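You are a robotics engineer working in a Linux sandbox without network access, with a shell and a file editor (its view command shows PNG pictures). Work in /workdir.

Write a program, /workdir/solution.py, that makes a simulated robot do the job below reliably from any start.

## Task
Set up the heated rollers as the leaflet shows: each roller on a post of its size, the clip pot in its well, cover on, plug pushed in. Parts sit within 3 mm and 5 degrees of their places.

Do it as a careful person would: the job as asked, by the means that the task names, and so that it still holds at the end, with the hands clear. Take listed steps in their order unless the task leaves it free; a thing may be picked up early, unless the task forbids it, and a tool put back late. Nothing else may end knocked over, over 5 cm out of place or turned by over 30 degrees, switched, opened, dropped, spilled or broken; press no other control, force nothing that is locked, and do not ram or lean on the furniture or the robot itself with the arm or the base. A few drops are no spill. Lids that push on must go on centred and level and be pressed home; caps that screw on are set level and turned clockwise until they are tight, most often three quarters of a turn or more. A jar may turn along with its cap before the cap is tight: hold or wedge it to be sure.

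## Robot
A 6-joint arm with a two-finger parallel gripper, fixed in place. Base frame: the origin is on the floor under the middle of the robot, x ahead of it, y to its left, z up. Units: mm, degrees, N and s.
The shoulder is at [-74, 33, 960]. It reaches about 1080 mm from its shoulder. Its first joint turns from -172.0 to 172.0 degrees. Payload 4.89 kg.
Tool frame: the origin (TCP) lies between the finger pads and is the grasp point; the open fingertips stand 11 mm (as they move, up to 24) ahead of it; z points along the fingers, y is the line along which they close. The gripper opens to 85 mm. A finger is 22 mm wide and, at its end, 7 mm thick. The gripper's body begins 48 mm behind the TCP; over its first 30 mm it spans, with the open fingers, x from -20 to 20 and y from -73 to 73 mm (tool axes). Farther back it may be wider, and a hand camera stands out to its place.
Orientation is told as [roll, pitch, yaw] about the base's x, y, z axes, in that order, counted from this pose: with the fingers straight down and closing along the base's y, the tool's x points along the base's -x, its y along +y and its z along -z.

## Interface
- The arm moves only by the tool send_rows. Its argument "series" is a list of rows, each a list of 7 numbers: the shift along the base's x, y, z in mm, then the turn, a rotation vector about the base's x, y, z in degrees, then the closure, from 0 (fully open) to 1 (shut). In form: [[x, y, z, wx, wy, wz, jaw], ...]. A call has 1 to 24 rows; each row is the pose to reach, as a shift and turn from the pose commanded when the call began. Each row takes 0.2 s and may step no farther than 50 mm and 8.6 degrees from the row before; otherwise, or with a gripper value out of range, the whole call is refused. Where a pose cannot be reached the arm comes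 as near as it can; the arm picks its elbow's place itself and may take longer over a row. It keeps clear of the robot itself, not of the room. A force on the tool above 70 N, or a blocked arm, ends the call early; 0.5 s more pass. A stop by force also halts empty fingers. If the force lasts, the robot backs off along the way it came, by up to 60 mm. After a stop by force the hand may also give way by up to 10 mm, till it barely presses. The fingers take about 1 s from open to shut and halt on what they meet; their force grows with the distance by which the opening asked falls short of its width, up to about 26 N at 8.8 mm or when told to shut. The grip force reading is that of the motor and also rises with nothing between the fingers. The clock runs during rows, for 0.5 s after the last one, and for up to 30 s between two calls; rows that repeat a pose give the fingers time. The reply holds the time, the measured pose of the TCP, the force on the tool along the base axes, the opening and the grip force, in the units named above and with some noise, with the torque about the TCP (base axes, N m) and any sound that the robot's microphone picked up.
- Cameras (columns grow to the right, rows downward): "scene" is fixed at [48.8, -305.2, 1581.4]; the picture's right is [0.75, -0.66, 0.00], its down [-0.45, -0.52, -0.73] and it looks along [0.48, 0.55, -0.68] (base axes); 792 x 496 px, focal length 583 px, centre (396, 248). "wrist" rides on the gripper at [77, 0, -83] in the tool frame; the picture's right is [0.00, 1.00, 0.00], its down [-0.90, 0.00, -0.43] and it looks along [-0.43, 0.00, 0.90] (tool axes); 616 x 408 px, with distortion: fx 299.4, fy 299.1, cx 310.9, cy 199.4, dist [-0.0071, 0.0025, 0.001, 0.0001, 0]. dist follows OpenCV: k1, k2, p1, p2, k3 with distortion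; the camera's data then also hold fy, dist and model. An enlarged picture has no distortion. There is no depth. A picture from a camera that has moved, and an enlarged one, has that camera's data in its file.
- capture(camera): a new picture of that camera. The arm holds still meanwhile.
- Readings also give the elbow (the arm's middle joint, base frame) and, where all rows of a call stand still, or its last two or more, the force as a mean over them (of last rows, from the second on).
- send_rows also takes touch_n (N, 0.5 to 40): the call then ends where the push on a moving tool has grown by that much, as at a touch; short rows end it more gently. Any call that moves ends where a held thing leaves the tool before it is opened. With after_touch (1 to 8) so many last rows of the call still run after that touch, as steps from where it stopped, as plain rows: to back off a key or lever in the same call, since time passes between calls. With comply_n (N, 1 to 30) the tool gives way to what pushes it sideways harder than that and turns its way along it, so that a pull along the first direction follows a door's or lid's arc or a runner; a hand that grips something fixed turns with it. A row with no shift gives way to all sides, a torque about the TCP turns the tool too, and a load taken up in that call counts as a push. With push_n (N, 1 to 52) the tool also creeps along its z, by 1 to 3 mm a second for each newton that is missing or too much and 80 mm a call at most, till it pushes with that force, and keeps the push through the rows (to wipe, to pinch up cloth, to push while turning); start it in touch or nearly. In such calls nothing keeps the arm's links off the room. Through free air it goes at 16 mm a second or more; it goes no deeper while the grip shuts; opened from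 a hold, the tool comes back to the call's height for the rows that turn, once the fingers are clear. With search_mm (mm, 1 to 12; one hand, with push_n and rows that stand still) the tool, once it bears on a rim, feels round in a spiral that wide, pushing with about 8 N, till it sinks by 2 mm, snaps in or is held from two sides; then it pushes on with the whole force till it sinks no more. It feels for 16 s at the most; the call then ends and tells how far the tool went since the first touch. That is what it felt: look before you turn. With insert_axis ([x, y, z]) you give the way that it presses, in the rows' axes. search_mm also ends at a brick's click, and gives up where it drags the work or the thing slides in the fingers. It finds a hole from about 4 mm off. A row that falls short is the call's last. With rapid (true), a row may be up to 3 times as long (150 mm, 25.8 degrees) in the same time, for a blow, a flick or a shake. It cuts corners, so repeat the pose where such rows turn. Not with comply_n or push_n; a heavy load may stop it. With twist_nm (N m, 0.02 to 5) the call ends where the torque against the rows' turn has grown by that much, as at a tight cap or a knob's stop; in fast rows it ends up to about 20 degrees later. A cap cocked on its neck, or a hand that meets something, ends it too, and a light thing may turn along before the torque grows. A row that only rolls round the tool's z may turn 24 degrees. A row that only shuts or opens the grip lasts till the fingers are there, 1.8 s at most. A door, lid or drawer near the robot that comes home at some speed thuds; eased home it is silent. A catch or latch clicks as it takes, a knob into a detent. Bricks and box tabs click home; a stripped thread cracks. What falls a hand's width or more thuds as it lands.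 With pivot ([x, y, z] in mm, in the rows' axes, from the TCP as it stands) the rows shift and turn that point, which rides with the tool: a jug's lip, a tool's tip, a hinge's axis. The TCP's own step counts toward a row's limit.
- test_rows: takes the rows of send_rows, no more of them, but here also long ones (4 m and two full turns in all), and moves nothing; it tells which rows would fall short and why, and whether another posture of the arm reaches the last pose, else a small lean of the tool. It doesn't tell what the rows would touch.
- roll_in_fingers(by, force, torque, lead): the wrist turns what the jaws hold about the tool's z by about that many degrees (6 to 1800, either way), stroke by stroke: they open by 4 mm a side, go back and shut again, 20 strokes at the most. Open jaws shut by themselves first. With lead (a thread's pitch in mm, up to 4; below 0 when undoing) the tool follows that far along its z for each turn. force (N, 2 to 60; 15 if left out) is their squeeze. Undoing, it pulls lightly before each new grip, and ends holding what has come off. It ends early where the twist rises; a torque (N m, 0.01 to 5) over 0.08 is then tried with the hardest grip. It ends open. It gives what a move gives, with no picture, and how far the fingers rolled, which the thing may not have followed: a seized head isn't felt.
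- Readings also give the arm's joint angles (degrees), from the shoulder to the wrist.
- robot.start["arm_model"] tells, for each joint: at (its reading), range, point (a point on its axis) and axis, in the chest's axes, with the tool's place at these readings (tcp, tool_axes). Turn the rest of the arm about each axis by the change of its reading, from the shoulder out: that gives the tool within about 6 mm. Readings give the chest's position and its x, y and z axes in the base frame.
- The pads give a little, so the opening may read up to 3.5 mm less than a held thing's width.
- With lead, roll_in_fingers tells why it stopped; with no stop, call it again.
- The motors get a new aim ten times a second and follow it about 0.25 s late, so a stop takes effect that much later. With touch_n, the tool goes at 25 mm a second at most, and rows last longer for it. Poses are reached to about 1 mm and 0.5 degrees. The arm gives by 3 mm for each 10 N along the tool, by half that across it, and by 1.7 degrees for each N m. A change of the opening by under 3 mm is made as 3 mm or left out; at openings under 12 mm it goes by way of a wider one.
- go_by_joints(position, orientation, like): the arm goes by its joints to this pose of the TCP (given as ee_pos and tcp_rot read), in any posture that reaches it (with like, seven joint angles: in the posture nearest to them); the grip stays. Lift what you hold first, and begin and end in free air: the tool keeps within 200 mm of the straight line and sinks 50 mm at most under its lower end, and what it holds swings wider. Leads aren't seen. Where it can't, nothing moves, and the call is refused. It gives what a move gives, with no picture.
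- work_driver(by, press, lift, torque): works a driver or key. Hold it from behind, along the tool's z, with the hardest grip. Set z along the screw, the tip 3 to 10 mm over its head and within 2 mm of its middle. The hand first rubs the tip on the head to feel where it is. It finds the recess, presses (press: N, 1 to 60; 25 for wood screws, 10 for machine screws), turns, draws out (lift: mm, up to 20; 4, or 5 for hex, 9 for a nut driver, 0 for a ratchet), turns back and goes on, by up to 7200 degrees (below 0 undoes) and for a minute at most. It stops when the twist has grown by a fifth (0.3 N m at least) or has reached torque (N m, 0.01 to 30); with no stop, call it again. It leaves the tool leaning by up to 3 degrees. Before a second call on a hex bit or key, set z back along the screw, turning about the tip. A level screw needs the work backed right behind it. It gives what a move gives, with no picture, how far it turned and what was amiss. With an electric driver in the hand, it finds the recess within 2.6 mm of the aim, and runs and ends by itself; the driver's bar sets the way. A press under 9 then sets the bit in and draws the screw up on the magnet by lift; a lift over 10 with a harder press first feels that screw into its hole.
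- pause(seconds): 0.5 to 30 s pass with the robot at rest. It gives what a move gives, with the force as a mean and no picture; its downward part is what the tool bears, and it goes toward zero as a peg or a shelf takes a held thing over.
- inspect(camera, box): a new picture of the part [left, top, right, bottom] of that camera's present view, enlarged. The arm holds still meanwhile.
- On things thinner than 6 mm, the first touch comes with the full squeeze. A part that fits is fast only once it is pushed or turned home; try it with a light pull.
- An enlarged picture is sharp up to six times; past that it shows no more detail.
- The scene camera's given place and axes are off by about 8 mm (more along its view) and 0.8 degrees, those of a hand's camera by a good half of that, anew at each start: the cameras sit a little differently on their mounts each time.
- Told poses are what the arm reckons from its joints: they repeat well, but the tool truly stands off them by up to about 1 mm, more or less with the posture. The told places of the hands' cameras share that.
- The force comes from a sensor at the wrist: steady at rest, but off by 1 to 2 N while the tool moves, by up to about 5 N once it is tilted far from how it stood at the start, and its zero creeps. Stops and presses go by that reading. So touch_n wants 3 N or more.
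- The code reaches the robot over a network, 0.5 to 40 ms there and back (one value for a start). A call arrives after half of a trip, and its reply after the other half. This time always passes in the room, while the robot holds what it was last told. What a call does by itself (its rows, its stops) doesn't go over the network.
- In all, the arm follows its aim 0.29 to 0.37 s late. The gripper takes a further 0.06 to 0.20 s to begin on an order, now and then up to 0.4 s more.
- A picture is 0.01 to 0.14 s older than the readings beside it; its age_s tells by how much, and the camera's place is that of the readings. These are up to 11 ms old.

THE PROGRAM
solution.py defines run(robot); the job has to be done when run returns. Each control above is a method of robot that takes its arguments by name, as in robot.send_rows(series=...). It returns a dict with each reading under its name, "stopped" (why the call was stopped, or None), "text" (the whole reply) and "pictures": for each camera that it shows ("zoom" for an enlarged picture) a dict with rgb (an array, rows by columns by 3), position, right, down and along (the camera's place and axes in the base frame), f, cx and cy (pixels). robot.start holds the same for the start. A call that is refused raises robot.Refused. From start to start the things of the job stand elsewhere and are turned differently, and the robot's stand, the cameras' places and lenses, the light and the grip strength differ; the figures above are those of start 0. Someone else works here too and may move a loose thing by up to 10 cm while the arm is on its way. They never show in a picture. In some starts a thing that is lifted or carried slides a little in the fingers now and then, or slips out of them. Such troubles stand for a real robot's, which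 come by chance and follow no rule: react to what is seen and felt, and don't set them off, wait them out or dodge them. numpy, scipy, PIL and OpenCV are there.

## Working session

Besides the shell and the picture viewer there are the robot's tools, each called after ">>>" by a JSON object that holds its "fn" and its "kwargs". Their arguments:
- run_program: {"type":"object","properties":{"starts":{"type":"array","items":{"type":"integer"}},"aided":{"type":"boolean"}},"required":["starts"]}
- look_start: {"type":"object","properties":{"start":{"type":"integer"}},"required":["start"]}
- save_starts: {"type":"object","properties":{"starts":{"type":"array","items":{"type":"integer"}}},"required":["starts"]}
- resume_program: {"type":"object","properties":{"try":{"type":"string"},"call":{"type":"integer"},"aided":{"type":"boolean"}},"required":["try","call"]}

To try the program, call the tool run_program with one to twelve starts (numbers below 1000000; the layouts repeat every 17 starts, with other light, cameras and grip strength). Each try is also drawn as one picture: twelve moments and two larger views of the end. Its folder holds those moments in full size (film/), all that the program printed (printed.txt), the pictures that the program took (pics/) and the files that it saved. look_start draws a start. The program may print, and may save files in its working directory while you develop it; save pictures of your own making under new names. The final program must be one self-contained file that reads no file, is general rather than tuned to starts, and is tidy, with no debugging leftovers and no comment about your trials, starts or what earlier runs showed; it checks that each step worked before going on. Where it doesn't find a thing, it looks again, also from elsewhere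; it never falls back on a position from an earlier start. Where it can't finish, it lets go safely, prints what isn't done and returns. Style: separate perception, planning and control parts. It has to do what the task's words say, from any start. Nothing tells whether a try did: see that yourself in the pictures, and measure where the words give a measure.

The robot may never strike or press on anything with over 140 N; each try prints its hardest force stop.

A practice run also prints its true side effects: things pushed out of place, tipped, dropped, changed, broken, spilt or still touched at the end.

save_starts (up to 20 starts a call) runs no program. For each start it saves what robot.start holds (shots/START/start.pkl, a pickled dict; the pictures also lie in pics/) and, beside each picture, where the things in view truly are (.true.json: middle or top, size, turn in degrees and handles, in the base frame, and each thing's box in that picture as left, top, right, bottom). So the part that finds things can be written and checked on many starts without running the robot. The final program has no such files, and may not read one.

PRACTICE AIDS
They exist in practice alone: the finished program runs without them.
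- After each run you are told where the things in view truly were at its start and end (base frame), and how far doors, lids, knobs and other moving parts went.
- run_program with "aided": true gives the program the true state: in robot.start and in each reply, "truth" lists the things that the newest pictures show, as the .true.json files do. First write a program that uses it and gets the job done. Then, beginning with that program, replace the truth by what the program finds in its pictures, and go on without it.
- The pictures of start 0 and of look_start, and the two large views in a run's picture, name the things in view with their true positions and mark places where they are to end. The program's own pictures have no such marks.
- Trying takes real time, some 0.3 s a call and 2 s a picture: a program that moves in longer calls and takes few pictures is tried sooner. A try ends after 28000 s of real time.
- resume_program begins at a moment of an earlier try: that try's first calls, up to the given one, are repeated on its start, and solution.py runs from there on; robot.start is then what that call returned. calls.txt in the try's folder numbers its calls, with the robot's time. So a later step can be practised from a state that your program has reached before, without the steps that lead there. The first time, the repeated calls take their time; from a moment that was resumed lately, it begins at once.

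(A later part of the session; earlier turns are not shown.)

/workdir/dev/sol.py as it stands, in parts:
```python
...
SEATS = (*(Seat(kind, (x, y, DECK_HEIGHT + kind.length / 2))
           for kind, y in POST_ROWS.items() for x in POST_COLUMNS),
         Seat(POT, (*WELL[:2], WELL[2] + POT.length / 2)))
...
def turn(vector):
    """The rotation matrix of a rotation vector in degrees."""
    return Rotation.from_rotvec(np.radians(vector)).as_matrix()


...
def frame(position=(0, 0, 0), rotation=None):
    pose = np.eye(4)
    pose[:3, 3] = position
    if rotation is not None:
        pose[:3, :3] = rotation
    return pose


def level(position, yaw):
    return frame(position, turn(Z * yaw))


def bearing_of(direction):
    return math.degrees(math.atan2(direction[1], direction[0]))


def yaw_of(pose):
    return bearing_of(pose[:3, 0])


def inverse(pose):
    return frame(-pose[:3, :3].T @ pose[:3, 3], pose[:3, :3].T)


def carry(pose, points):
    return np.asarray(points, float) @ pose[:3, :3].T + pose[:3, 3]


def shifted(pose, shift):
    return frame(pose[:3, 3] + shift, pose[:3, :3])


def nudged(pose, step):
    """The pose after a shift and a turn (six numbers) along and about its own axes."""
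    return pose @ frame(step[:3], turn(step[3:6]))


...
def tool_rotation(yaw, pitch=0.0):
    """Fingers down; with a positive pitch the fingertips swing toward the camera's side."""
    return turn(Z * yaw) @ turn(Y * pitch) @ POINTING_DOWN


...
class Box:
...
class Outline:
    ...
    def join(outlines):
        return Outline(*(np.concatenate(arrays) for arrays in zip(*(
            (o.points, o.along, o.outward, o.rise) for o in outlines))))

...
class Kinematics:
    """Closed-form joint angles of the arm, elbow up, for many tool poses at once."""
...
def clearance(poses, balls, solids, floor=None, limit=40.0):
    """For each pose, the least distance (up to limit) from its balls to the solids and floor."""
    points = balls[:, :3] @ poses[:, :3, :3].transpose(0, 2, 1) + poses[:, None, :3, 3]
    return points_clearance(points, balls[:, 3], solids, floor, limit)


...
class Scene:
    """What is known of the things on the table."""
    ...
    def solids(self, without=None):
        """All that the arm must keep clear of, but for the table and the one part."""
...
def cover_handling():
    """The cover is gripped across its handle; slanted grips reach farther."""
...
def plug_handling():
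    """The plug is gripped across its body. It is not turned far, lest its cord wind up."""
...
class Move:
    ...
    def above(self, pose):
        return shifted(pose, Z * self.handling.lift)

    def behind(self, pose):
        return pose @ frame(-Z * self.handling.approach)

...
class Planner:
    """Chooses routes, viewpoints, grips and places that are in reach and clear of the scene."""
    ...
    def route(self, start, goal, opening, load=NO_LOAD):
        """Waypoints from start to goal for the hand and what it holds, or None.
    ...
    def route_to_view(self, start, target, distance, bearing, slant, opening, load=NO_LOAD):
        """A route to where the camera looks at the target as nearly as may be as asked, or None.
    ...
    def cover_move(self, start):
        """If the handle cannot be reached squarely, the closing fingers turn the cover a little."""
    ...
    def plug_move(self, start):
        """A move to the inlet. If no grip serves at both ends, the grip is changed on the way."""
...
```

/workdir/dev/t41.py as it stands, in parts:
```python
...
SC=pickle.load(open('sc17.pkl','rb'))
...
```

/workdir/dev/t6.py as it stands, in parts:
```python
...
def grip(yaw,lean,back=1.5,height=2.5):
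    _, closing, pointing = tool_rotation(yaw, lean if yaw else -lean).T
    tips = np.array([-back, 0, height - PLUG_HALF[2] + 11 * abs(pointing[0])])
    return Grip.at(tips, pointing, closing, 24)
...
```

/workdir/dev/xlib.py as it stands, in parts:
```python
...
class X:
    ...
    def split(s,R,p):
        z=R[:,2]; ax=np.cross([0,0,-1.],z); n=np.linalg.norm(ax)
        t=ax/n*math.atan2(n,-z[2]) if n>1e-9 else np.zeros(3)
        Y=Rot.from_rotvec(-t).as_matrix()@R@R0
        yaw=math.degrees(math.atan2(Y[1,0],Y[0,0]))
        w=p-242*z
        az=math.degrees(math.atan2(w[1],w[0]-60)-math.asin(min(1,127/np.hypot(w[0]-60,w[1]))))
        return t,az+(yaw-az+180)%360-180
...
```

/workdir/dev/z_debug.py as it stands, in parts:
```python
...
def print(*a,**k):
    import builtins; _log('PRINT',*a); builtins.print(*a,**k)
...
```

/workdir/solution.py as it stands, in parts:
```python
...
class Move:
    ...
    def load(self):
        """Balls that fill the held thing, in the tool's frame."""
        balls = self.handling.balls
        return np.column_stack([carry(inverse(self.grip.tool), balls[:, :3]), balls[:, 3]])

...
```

```bash
cd /workdir/dev && python3 - <<'EOF'
import pickle,re
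R=pickle.load(open('/tmp/new.pkl','rb'))
for r in sorted(R,key=lambda r:-r[3])[:14]: print(r[0],r[1],r[5])
for r in R:
    if r[0]==15: print(r[0],r[1],r[5])
EOF
(OMP_NUM_THREADS=1 OPENBLAS_NUM_THREADS=1 NP=2 nohup python3 t41.py 6 26 /tmp/new2.pkl > /tmp/new2.txt 2>&1 &) ; sleep 5; cd /workdir && cat src/*.py > solution.py && python3 -c "import solution" && md5sum solution.py
```

```text
14 4 l l l l*120>90 l*45>0 l m m m*60>0 m s*0>0 m s s s s*90>90 s*60>0 s c*30>0 c
14 1 l l l m*30>0 l*120>90 l*45>0 l m m m m*45>0 m s s s s*90>90 s*60>0 s c
14 0 l l l l*120>90 l*45>0 l m m m m*45>0 m s s s s*90>90 s*60>0 s c
16 0 l l l*75>0 l l*105>90 l*60>0 l m m m m s s s s*60>0 s c*30>0 c
16 1 l l l*60>0 l l*105>90 l*60>0 l m m m m s s s s*60>0 s c*30>0 c
14 2 l l l l*90>90 l*30>0 l m m m m*45>0 m s s s s*90>90 s*60>0 s c
16 2 l l l*75>0 l l*90>90 l*75>0 l m m m m s s s s*60>0 s c*45>0 c
14 3 l l l l*120>90 l*45>0 l m m m m*45>0 m s s s s*90>90 s*60>0 s c
16 3 l l l*75>0 l l*105>90 l*60>0 l m m m m s s s s*60>0 s c*30>0 c
16 4 l l l*60>0 l l*105>90 l*60>0 l m m m m s s s s*60>0 s c*30>0 c
14 5 l l l l*120>90 l*45>0 l m m m m*60>0 m s s s s*90>90 s*60>0 s c
16 5 l l l*75>0 l l*105>90 l*60>0 l m m m m s s s s*60>0 s c
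11 1 l l l l m m m m s s s s*90>90 s*90>90 s*60>0 s c
15 5 l l l*30>0 l l*30>0 l m m m m s s s s*30>0 s c
15 0 l l l l*30>0 l m m m m s s s s*30>0 s c
15 1 l l l l*30>0 l m m m m s s s s*30>0 s c
15 2 l l l l m m m m s s s s*30>0 s c
15 3 l l l l*30>0 l m m m m s s s s*30>0 s c
15 4 l l l l*30>0 l m m m m s s s s*30>0 s c
15 5 l l l*30>0 l l*30>0 l m m m m s s s s*30>0 s c
6f0262cc8ed42bb7839f698119c7e9c4  solution.py
```

>>> {"fn": "run_program", "kwargs": {"starts": [1035,1205,1222], "aided": false}}

```text
start 1035: the program ran to its end; ended at 458 s after 282 calls; force stops 0; side effects: none; picture: runs/029_start1035/film.png
truly, at the start (base frame, mm): large hair roller middle [687.0, 795.0, 779.0], turned -22.0 degrees; large hair roller middle [673.0, 709.0, 779.0], turned -87.0 degrees; large hair roller middle [545.0, 634.0, 779.0], turned -87.0 degrees; large hair roller middle [611.0, 638.0, 779.0], turned -87.0 degrees; medium hair roller middle [417.0, 775.0, 771.0], turned -146.0 degrees; medium hair roller middle [614.0, 571.0, 779.0], turned -87.0 degrees; medium hair roller middle [669.0, 578.0, 779.0], turned 107.0 degrees; medium hair roller middle [607.0, 705.0, 779.0], turned -87.0 degrees; small hair roller middle [541.0, 701.0, 779.0], turned -87.0 degrees; small hair roller middle [557.0, 579.0, 779.0], turned 178.0 degrees; small hair roller middle [769.0, 679.0, 779.0], turned 85.0 degrees; small hair roller middle [677.0, 642.0, 779.0], turned -87.0 degrees; clip pot middle [781.0, 566.0, 778.0], turned -28.0 degrees; roller cover middle [604.0, -20.0, 791.0], turned -22.0 degrees; heater plug middle [754.0, 140.0, 748.0], turned 90.0 degrees; roller heater middle [605.0, 360.0, 793.0], turned -90.0 degrees
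truly, at the end (base frame, mm): large hair roller middle [651.0, 474.0, 829.0], turned -22.0 degrees; large hair roller middle [651.0, 417.0, 829.0], turned -131.0 degrees; large hair roller middle [651.0, 305.0, 829.0], turned -147.0 degrees; large hair roller middle [651.0, 361.0, 829.0], turned -117.0 degrees; medium hair roller middle [602.0, 417.0, 829.0], turned -176.0 degrees; medium hair roller middle [602.0, 361.0, 829.0], turned -117.0 degrees; medium hair roller middle [602.0, 305.0, 829.0], turned 122.0 degrees; medium hair roller middle [602.0, 473.0, 829.0], turned -53.0 degrees; small hair roller middle [557.0, 417.0, 829.0], turned -102.0 degrees; small hair roller middle [557.0, 305.0, 829.0], turned 164.0 degrees; small hair roller middle [557.0, 473.0, 829.0], turned 84.0 degrees; small hair roller middle [557.0, 361.0, 829.0], turned -102.0 degrees; clip pot middle [604.0, 253.0, 820.0], turned -118.0 degrees; roller cover middle [605.0, 361.0, 841.0], turned 90.0 degrees; heater plug middle [635.0, 207.0, 764.0], turned 0.0 degrees; roller heater middle [605.0, 360.0, 793.0], turned -90.0 degrees
Looking again: a medium roller is not where it was seen.
Done: rollers and pot seated, cover on, plug in.

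start 1205: the program ran to its end; ended at 450 s after 267 calls; force stops 0; side effects: none; picture: runs/029_start1205/film.png
truly, at the start (base frame, mm): large hair roller middle [687.0, 795.0, 779.0], turned -22.0 degrees; large hair roller middle [673.0, 709.0, 779.0], turned -87.0 degrees; large hair roller middle [545.0, 634.0, 779.0], turned -87.0 degrees; large hair roller middle [611.0, 638.0, 779.0], turned -87.0 degrees; medium hair roller middle [417.0, 775.0, 771.0], turned -146.0 degrees; medium hair roller middle [614.0, 571.0, 779.0], turned -87.0 degrees; medium hair roller middle [669.0, 578.0, 779.0], turned 107.0 degrees; medium hair roller middle [607.0, 705.0, 779.0], turned -87.0 degrees; small hair roller middle [541.0, 701.0, 779.0], turned -87.0 degrees; small hair roller middle [557.0, 579.0, 779.0], turned 178.0 degrees; small hair roller middle [769.0, 679.0, 779.0], turned 85.0 degrees; small hair roller middle [677.0, 642.0, 779.0], turned -87.0 degrees; clip pot middle [781.0, 566.0, 778.0], turned -28.0 degrees; roller cover middle [604.0, -20.0, 791.0], turned -22.0 degrees; heater plug middle [754.0, 140.0, 748.0], turned 90.0 degrees
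truly, at the end (base frame, mm): large hair roller middle [651.0, 473.0, 829.0], turned -21.0 degrees; large hair roller middle [651.0, 418.0, 829.0], turned -132.0 degrees; large hair roller middle [651.0, 305.0, 829.0], turned -132.0 degrees; large hair roller middle [651.0, 361.0, 829.0], turned -117.0 degrees; medium hair roller middle [602.0, 361.0, 829.0], turned -176.0 degrees; medium hair roller middle [602.0, 417.0, 829.0], turned -102.0 degrees; medium hair roller middle [602.0, 473.0, 829.0], turned 92.0 degrees; medium hair roller middle [602.0, 305.0, 829.0], turned -107.0 degrees; small hair roller middle [557.0, 305.0, 829.0], turned -118.0 degrees; small hair roller middle [557.0, 417.0, 829.0], turned 156.0 degrees; small hair roller middle [558.0, 473.0, 829.0], turned 84.0 degrees; small hair roller middle [557.0, 361.0, 829.0], turned -88.0 degrees; clip pot middle [605.0, 251.0, 820.0], turned -13.0 degrees; roller cover middle [605.0, 360.0, 841.0], turned 90.0 degrees; heater plug middle [635.0, 206.0, 764.0], turned 1.0 degrees; roller heater middle [605.0, 360.0, 793.0], turned -90.0 degrees
Done: rollers and pot seated, cover on, plug in.

start 1222: the program ran to its end; ended at 467 s after 273 calls; force stops 0; side effects: none; picture: runs/029_start1222/film.png
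truly, at the start (base frame, mm): large hair roller middle [687.0, 795.0, 779.0], turned -22.0 degrees; large hair roller middle [673.0, 709.0, 779.0], turned -87.0 degrees; large hair roller middle [545.0, 634.0, 779.0], turned -87.0 degrees; large hair roller middle [611.0, 638.0, 779.0], turned -87.0 degrees; medium hair roller middle [417.0, 775.0, 771.0], turned -146.0 degrees; medium hair roller middle [614.0, 571.0, 779.0], turned -87.0 degrees; medium hair roller middle [669.0, 578.0, 779.0], turned 107.0 degrees; medium hair roller middle [607.0, 705.0, 779.0], turned -87.0 degrees; small hair roller middle [541.0, 701.0, 779.0], turned -87.0 degrees; small hair roller middle [557.0, 579.0, 779.0], turned 178.0 degrees; small hair roller middle [769.0, 679.0, 779.0], turned 85.0 degrees; small hair roller middle [677.0, 642.0, 779.0], turned -87.0 degrees; clip pot middle [781.0, 566.0, 778.0], turned -28.0 degrees; roller cover middle [604.0, -20.0, 791.0], turned -22.0 degrees; heater plug middle [754.0, 140.0, 748.0], turned 90.0 degrees
truly, at the end (base frame, mm): large hair roller middle [651.0, 473.0, 829.0], turned -22.0 degrees; large hair roller middle [651.0, 362.0, 829.0], turned -132.0 degrees; large hair roller middle [651.0, 417.0, 829.0], turned -48.0 degrees; large hair roller middle [651.0, 305.0, 829.0], turned -88.0 degrees; medium hair roller middle [602.0, 361.0, 829.0], turned -176.0 degrees; medium hair roller middle [602.0, 417.0, 829.0], turned -102.0 degrees; medium hair roller middle [602.0, 473.0, 829.0], turned 92.0 degrees; medium hair roller middle [602.0, 305.0, 829.0], turned -117.0 degrees; small hair roller middle [556.0, 305.0, 829.0], turned -117.0 degrees; small hair roller middle [557.0, 417.0, 829.0], turned 163.0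 degrees; small hair roller middle [557.0, 473.0, 829.0], turned 84.0 degrees; small hair roller middle [557.0, 361.0, 829.0], turned -102.0 degrees; clip pot middle [605.0, 252.0, 820.0], turned -13.0 degrees; roller cover middle [605.0, 361.0, 841.0], turned 90.0 degrees; heater plug middle [635.0, 207.0, 764.0], turned 0.0 degrees; roller heater middle [605.0, 360.0, 793.0], turned -90.0 degrees
Looking again: a large roller is not where it was seen.
Done: rollers and pot seated, cover on, plug in.
```

```bash
cd /workdir/dev && cat > t42.py <<'EOF'
# planner Monte Carlo: cover and plug displaced by up to 10 cm
from t41 import *
def sim2(a):
    lay,seed=a; d,parts,st,cam=SC[lay]; rng=np.random.default_rng(seed*17+lay)
    sc=Scene(**d); sc.taken=list(SEATS); K=Kinematics(st); pl=Planner(K,cam,sc); t0=time.time()
    if sc.loose_cover is None: return lay,seed,'nocover','',0
    plug=sc.heater@level((220,155.4,8.5),-90); cov=sc.loose_cover; sc.loose_cover=None
    for _ in range(99):
        P=nudged(shifted(cov,turn(Z*rng.uniform(0,360))@X*rng.uniform(30,100)),(0,0,0,0,0,rng.uniform(-20,20)))
        if clearance(shifted(P,Z*2)[None],cover_handling().balls,sc.solids()+[Box(plug,(30,15,20))])[0]>5: break
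    else: P=cov
    sc.loose_cover=P; out=[]
    pose=pl.route_to_view(frame(carry(sc.heater,(0,-80,260)),tool_rotation(yaw_of(sc.heater)+90)),P[:3,3]+Z*50,420,yaw_of(sc.heater)-90,15,85)[-1]
    mv=pl.cover_move(pose); far=lambda p:round(float(np.linalg.norm((p[:3,3]-K.origin)[:2])))
    if not mv: out.append(f'NOCOVER r{far(P)} {carry(inverse(sc.heater),P[:3,3])[:2].round()} yaw{yaw_of(P)-bearing_of(P[:3,3]-K.origin):.0f}')
    else:
        if pl.route(pose,mv.behind(mv.pick),mv.opening) is None: out.append('CR1')
        sc.loose_cover=None
        if pl.route(mv.above(mv.pick),mv.above(mv.place),mv.grip.width,mv.load) is None: out.append(f'CR2 r{far(P)}')
    sc.loose_cover=None; sc.covered=True
    for _ in range(99):
        P=nudged(shifted(plug,turn(Z*rng.uniform(0,360))@X*rng.uniform(30,100)),(0,0,0,0,0,rng.uniform(-30,30)))
        if clearance(P[None],plug_handling().balls,sc.solids())[0]>15: break
    sc.loose_plug=P
    pose=pl.route_to_view(pose,P[:3,3],300,yaw_of(sc.heater)-45,15,85)[-1]
    mv=pl.plug_move(pose)
    if not mv: out.append(f'NOPLUG r{far(P)} {carry(inverse(sc.heater),P[:3,3])[:2].round()} yaw{yaw_of(inverse(sc.heater)@P):.0f}')
    elif pl.route(pose,mv.behind(mv.pick),mv.opening) is None: out.append('PR1')
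    return lay,seed,' | '.join(out),'',round(time.time()-t0)
if __name__=='__main__':
    with mp.Pool(2) as P: R=P.map(sim2,[(l,s) for s in range(int(sys.argv[1])) for l in sorted(SC)],1)
    print(len(R),sum(bool(r[2]) for r in R),sum(r[-1] for r in R))
    for r in sorted(R):
        if r[2]: print(*r[:3])
EOF
OMP_NUM_THREADS=1 OPENBLAS_NUM_THREADS=1 python3 t42.py 12; cat /tmp/new2.txt
```

```text
204 10 231
7 0 NOPLUG r968 [170. 163.] yaw-68
7 1 NOPLUG r1033 [246. 181.] yaw-75
7 2 NOCOVER r1105 [372. 146.] yaw34 | NOPLUG r1083 [299. 197.] yaw-99
7 3 NOCOVER r1097 [379. 126.] yaw41 | NOPLUG r1050 [238. 212.] yaw-104
7 4 NOCOVER r1088 [436.  28.] yaw66 | NOPLUG r1089 [263. 242.] yaw-68
7 6 NOPLUG r928 [157. 120.] yaw-108
7 7 NOCOVER r1093 [345. 162.] yaw30 | NOPLUG r1028 [225. 194.] yaw-114
7 8 NOCOVER r1066 [414.  21.] yaw71 | NOPLUG r959 [195. 127.] yaw-93
7 11 NOCOVER r1127 [416. 126.] yaw42
10 3 NOPLUG r751 [221. 252.] yaw-108
layouts 17
```

```bash
cd /workdir && python3 - <<'EOF'
import glob,re
for f in sorted(glob.glob('runs/0*/log.txt')):
    r=int(f[5:8])
    if r<11 or r in(18,21,22,23,24,25): continue
    n=0; last=''
    for l in open(f):
        if ' TAKE ' in l: n+=1; last=l.split('TAKE')[1].split('[')[0].strip()
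        if 'PRINT Looking' in l: print(f[5:-8],n,last,'|',l.split('again:')[1].strip()[:70])
EOF
```

```text
011_start2 1 large roller | a large roller is not where it was seen.
011_start4 15 cover | the plug is not to be seen.
011_start7 15 cover | the cover has shifted in the fingers.
011_start7 16 cover | the cover has shifted in the fingers.
011_start7 16 cover | the cover is not where it was seen.
011_start7 16 cover | the cover is not where it was seen.
011_start7 17 cover | the cover has shifted in the fingers.
011_start7 17 cover | the cover is not where it was seen.
011_start7 17 cover | the cover is not where it was seen.
012_start175 3 large roller | things about the part were moved.
012_start175 11 small roller | no small roller can be taken.
012_start176 14 cover | a move ended early (stopped in row 3: the held thing left the tool; th
012_start177 15 cover | there is no free way for the hand.
012_start177 16 plug | there is no free way for the hand.
012_start177 16 plug | there is no free way for the hand.
012_start177 16 plug | there is no free way for the hand.
012_start177 16 plug | there is no free way for the hand.
012_start177 16 plug | there is no free way for the hand.
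012_start177 16 plug | there is no free way for the hand.
012_start180 2 large roller | a large roller is not where it was seen.
012_start181 13 small roller | a move ended early (stopped in row 3: the held thing left the tool; th
012_start182 5 medium roller | the fingers did not close on the medium roller.
012_start183 1 large roller | a large roller is not where it was seen.
012_start185 3 large roller | a large roller is not where it was seen.
012_start186 22 plug | the plug does not snap in.
016_start214 4 large roller | the fingers did not close on the large roller.
016_start214 13 small roller | a clip pot is not where it was seen.
016_start215 2 large roller | the fingers did not close on the large roller.
016_start216 5 medium roller | the fingers did not close on the medium roller.
016_start217 1 large roller | a large roller is not where it was seen.
016_start218 2 large roller | a move ended early (stopped in row 7: the held thing left the tool; th
016_start218 6 large roller | no large roller can be taken.
016_start218 6 large roller | no large roller can be taken.
016_start218 6 large roller | no large roller can be taken.
016_start218 6 large roller | no large roller can be taken.
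016_start218 6 large roller | no large roller can be taken.
016_start218 6 large roller | no large roller can be taken.
016_start218 6 large roller | no large roller can be taken.
016_start218 6 large roller | no large roller can be taken.
016_start218 6 large roller | no large roller can be taken.
016_start219 8 large roller | a move ended early (stopped in row 3: the held thing left the tool; th
016_start228 16 plug | the plug does not snap in.
016_start228 16 plug | there is no free way for the hand.
016_start228 16 plug | there is no free way for the hand.
016_start228 16 plug | there is no free way for the hand.
016_start228 16 plug | there is no free way for the hand.
016_start228 16 plug | there is no free way for the hand.
016_start228 16 plug | there is no free way for the hand.
016_start228 16 plug | there is no free way for the hand.
016_start228 16 plug | there is no free way for the hand.
016_start229 3 large roller | the fingers did not close on the large roller.
016_start229 18 plug | the plug does not snap in.
017_start238 1 large roller | injected drop.
017_start238 8 large roller | a medium roller is not where it was seen.
017_start238 10 medium roller | injected drop.
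017_start238 23 cover | injected drop.
017_start238 23 cover | the next thing is out of reach.
017_start238 23 cover | the next thing is out of reach.
017_start238 23 cover | the next thing is out of reach.
017_start238 23 cover | the next thing is out of reach.
017_start238 23 cover | the next thing is out of reach.
017_start238 23 cover | the next thing is out of reach.
017_start238 23 cover | the next thing is out of reach.
017_start238 23 cover | the next thing is out of reach.
017_start239 3 large roller | injected drop.
017_start239 5 large roller | a large roller is not where it was seen.
017_start239 11 small roller | injected drop.
017_start239 19 cover | injected drop.
017_start239 19 cover | the next thing is out of reach.
017_start239 19 cover | the next thing is out of reach.
017_start239 19 cover | the next thing is out of reach.
017_start239 19 cover | the next thing is out of reach.
017_start239 19 cover | the next thing is out of reach.
017_start239 19 cover | the next thing is out of reach.
017_start239 19 cover | the next thing is out of reach.
017_start239 19 cover | the next thing is out of reach.
017_start240 7 medium roller | injected drop.
017_start240 9 small roller | injected drop.
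017_start240 16 cover | injected drop.
017_start240 16 cover | the next thing is out of reach.
017_start240 16 cover | the next thing is out of reach.
017_start240 16 cover | the next thing is out of reach.
017_start240 16 cover | the next thing is out of reach.
017_start240 16 cover | the next thing is out of reach.
017_start240 16 cover | the next thing is out of reach.
017_start240 16 cover | the next thing is out of reach.
017_start240 16 cover | the next thing is out of reach.
017_start241 3 large roller | injected drop.
017_start241 4 large roller | a large roller is not where it was seen.
017_start241 5 large roller | a large roller is not where it was seen.
017_start241 8 large roller | injected drop.
017_start241 19 cover | injected drop.
017_start241 19 cover | the next thing is out of reach.
017_start241 19 cover | the next thing is out of reach.
017_start241 19 cover | the next thing is out of reach.
017_start241 19 cover | the next thing is out of reach.
017_start241 19 cover | the next thing is out of reach.
017_start241 19 cover | the next thing is out of reach.
017_start241 19 cover | the next thing is out of reach.
017_start241 20 plug | injected drop.
017_start243 5 medium roller | injected drop.
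017_start244 4 large roller | injected drop.
017_start244 5 large roller | injected drop.
017_start244 15 cover | injected drop.
017_start244 17 plug | injected drop.
017_start245 5 medium roller | injected drop.
017_start245 114 medium roller | a move ended early (stopped in row 3: the held thing left the tool; th
017_start246 4 large roller | injected drop.
017_start246 4 large roller | a medium roller is not where it was seen.
017_start246 17 small roller | injected drop.
017_start246 24 cover | injected drop.
017_start246 26 plug | injected drop.
017_start248 1 large roller | injected drop.
017_start248 2 large roller | injected drop.
017_start248 22 cover | injected drop.
017_start248 22 cover | the next thing is out of reach.
017_start248 22 cover | the next thing is out of reach.
017_start248 22 cover | the next thing is out of reach.
017_start248 22 cover | the next thing is out of reach.
017_start248 22 cover | the next thing is out of reach.
017_start248 22 cover | the next thing is out of reach.
017_start248 22 cover | the next thing is out of reach.
017_start248 22 cover | the next thing is out of reach.
017_start251 1 large roller | injected drop.
017_start251 3 large roller | a move ended early (stopped in row 3: the held thing left the tool; th
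017_start251 6 large roller | injected drop.
017_start251 15 small roller | a move ended early (stopped in row 4: the held thing left the tool; th
017_start251 20 cover | injected drop.
017_start251 20 cover | the next thing is out of reach.
017_start251 20 cover | the next thing is out of reach.
017_start251 20 cover | the next thing is out of reach.
017_start251 20 cover | the next thing is out of reach.
017_start251 20 cover | the next thing is out of reach.
017_start251 20 cover | the next thing is out of reach.
017_start251 20 cover | the next thing is out of reach.
017_start251 20 cover | the next thing is out of reach.
017_start253 11 medium roller | injected drop.
017_start253 12 medium roller | a move ended early (stopped in row 3: the held thing left the tool; th
017_start253 17 small roller | injected drop.
017_start253 24 cover | injected drop.
017_start253 24 cover | the cover is not where it was seen.
017_start253 24 cover | the cover is not where it was seen.
017_start253 24 cover | the cover is not where it was seen.
017_start253 24 cover | the cover is not where it was seen.
017_start253 24 cover | the cover is not where it was seen.
017_start253 24 cover | the cover is not where it was seen.
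017_start253 24 cover | the cover is not where it was seen.
017_start253 24 cover | the plug is not to be seen.
017_start253 24 cover | the plug is not to be seen.
017_start253 24 cover | the plug is not to be seen.
017_start253 24 cover | the plug is not to be seen.
017_start253 24 cover | the plug is not to be seen.
017_start253 24 cover | the plug is not to be seen.
017_start253 24 cover | the plug is not to be seen.
017_start253 24 cover | the plug is not to be seen.
017_start253 24 cover | the plug is not to be seen.
017_start254 4 large roller | injected drop.
017_start254 9 large roller | injected drop.
017_start254 21 cover | injected drop.
017_start254 21 cover | the next thing is out of reach.
017_start254 21 cover | the next thing is out of reach.
017_start254 21 cover | the next thing is out of reach.
017_start254 21 cover | the next thing is out of reach.
017_start254 21 cover | the next thing is out of reach.
017_start254 21 cover | the next thing is out of reach.
017_start254 21 cover | the next thing is out of reach.
017_start254 21 cover | the next thing is out of reach.
019_start347 16 plug | the next thing is out of reach.
019_start351 3 large roller | the fingers met something on their way to the large roller.
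019_start353 0  | a large roller is not where it was seen.
019_start353 12 small roller | a move ended early (stopped in row 3: the held thing left the tool; th
019_start354 1 large roller | the fingers did not close on the large roller.
019_start354 5 large roller | a move ended early (stopped in row 13: the held thing left the tool; t
020_start513 1 large roller | the fingers did not close on the large roller.
020_start516 11 small roller | a move ended early (stopped in row 4: the held thing left the tool; th
020_start517 16 plug | a move ended early (stopped in row 2: the held thing left the tool; th
```

```bash
while [ ! -f /tmp/new2.pkl ]; do sleep 15; done; sleep 2; cat /tmp/new2.txt
```

```text
Still running in the background as job /tmp/bash_jobs.1000/96bf2b5c5f66 (pid 10059).
```

```bash
cat /tmp/new2.txt; cd /workdir; md5sum solution.py; cat src/*.py | md5sum; python3 -c "
print([s%17 for s in [2040,2047,2054,2056,2049,2051,2052,2048,2044,2050,2053,2055]])"
```

```text
layouts 17
n 340 ok 334 asides 464 with trouble 7 cpu 4957
15 6 False 1 12 l l l NONEl NONEl NONEl m m m m s s s s*30>0 s c NONEl NONEl NONEl NONEl NONEl NONEl NONEl NONEl NONEl [('l', 1092, 0, [-492.0, 137.0])] 41
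15 9 False 1 12 l l l l*30>0 l m m m m s s s NONEs NONEs NONEs c NONEs NONEs NONEs NONEs NONEs NONEs NONEs NONEs NONEs [('s', 1066, 0, [-341.0, 257.0])] 51
0 14 True 2 3 l l l l m m m m s s s NONEs NONEs NONEs c s*120>90 s*60>0 s [] 22
0 15 False 1 12 l l l l*30>0 l m m m m s s s NONEs NONEs NONEs c NONEs NONEs NONEs NONEs NONEs NONEs NONEs NONEs NONEs [('s', 1036, 90, [-427.0, 231.0])] 36
0 17 False 0 12 l l l l m m m m s s s NONEs NONEs NONEs c NONEs NONEs NONEs NONEs NONEs NONEs NONEs NONEs NONEs [('s', 1025, 90, [-386.0, 256.0])] 39
14 18 False 3 12 l l l NONEl NONEl NONEl m m m m*60>0 m s s s s*90>90 s*60>0 s c NONEl NONEl NONEl NONEl NONEl NONEl NONEl NONEl NONEl [('l', 1080, 90, [-457.0, 212.0])] 37
14 23 False 3 12 l l l NONEl NONEl NONEl m m m m*60>0 m s s s s*90>90 s*60>0 s c NONEl NONEl NONEl NONEl NONEl NONEl NONEl NONEl NONEl [('l', 1096, 90, [-495.0, 199.0])] 36
6f0262cc8ed42bb7839f698119c7e9c4  solution.py
6f0262cc8ed42bb7839f698119c7e9c4  -
[0, 7, 14, 16, 9, 11, 12, 8, 4, 10, 13, 15]
```

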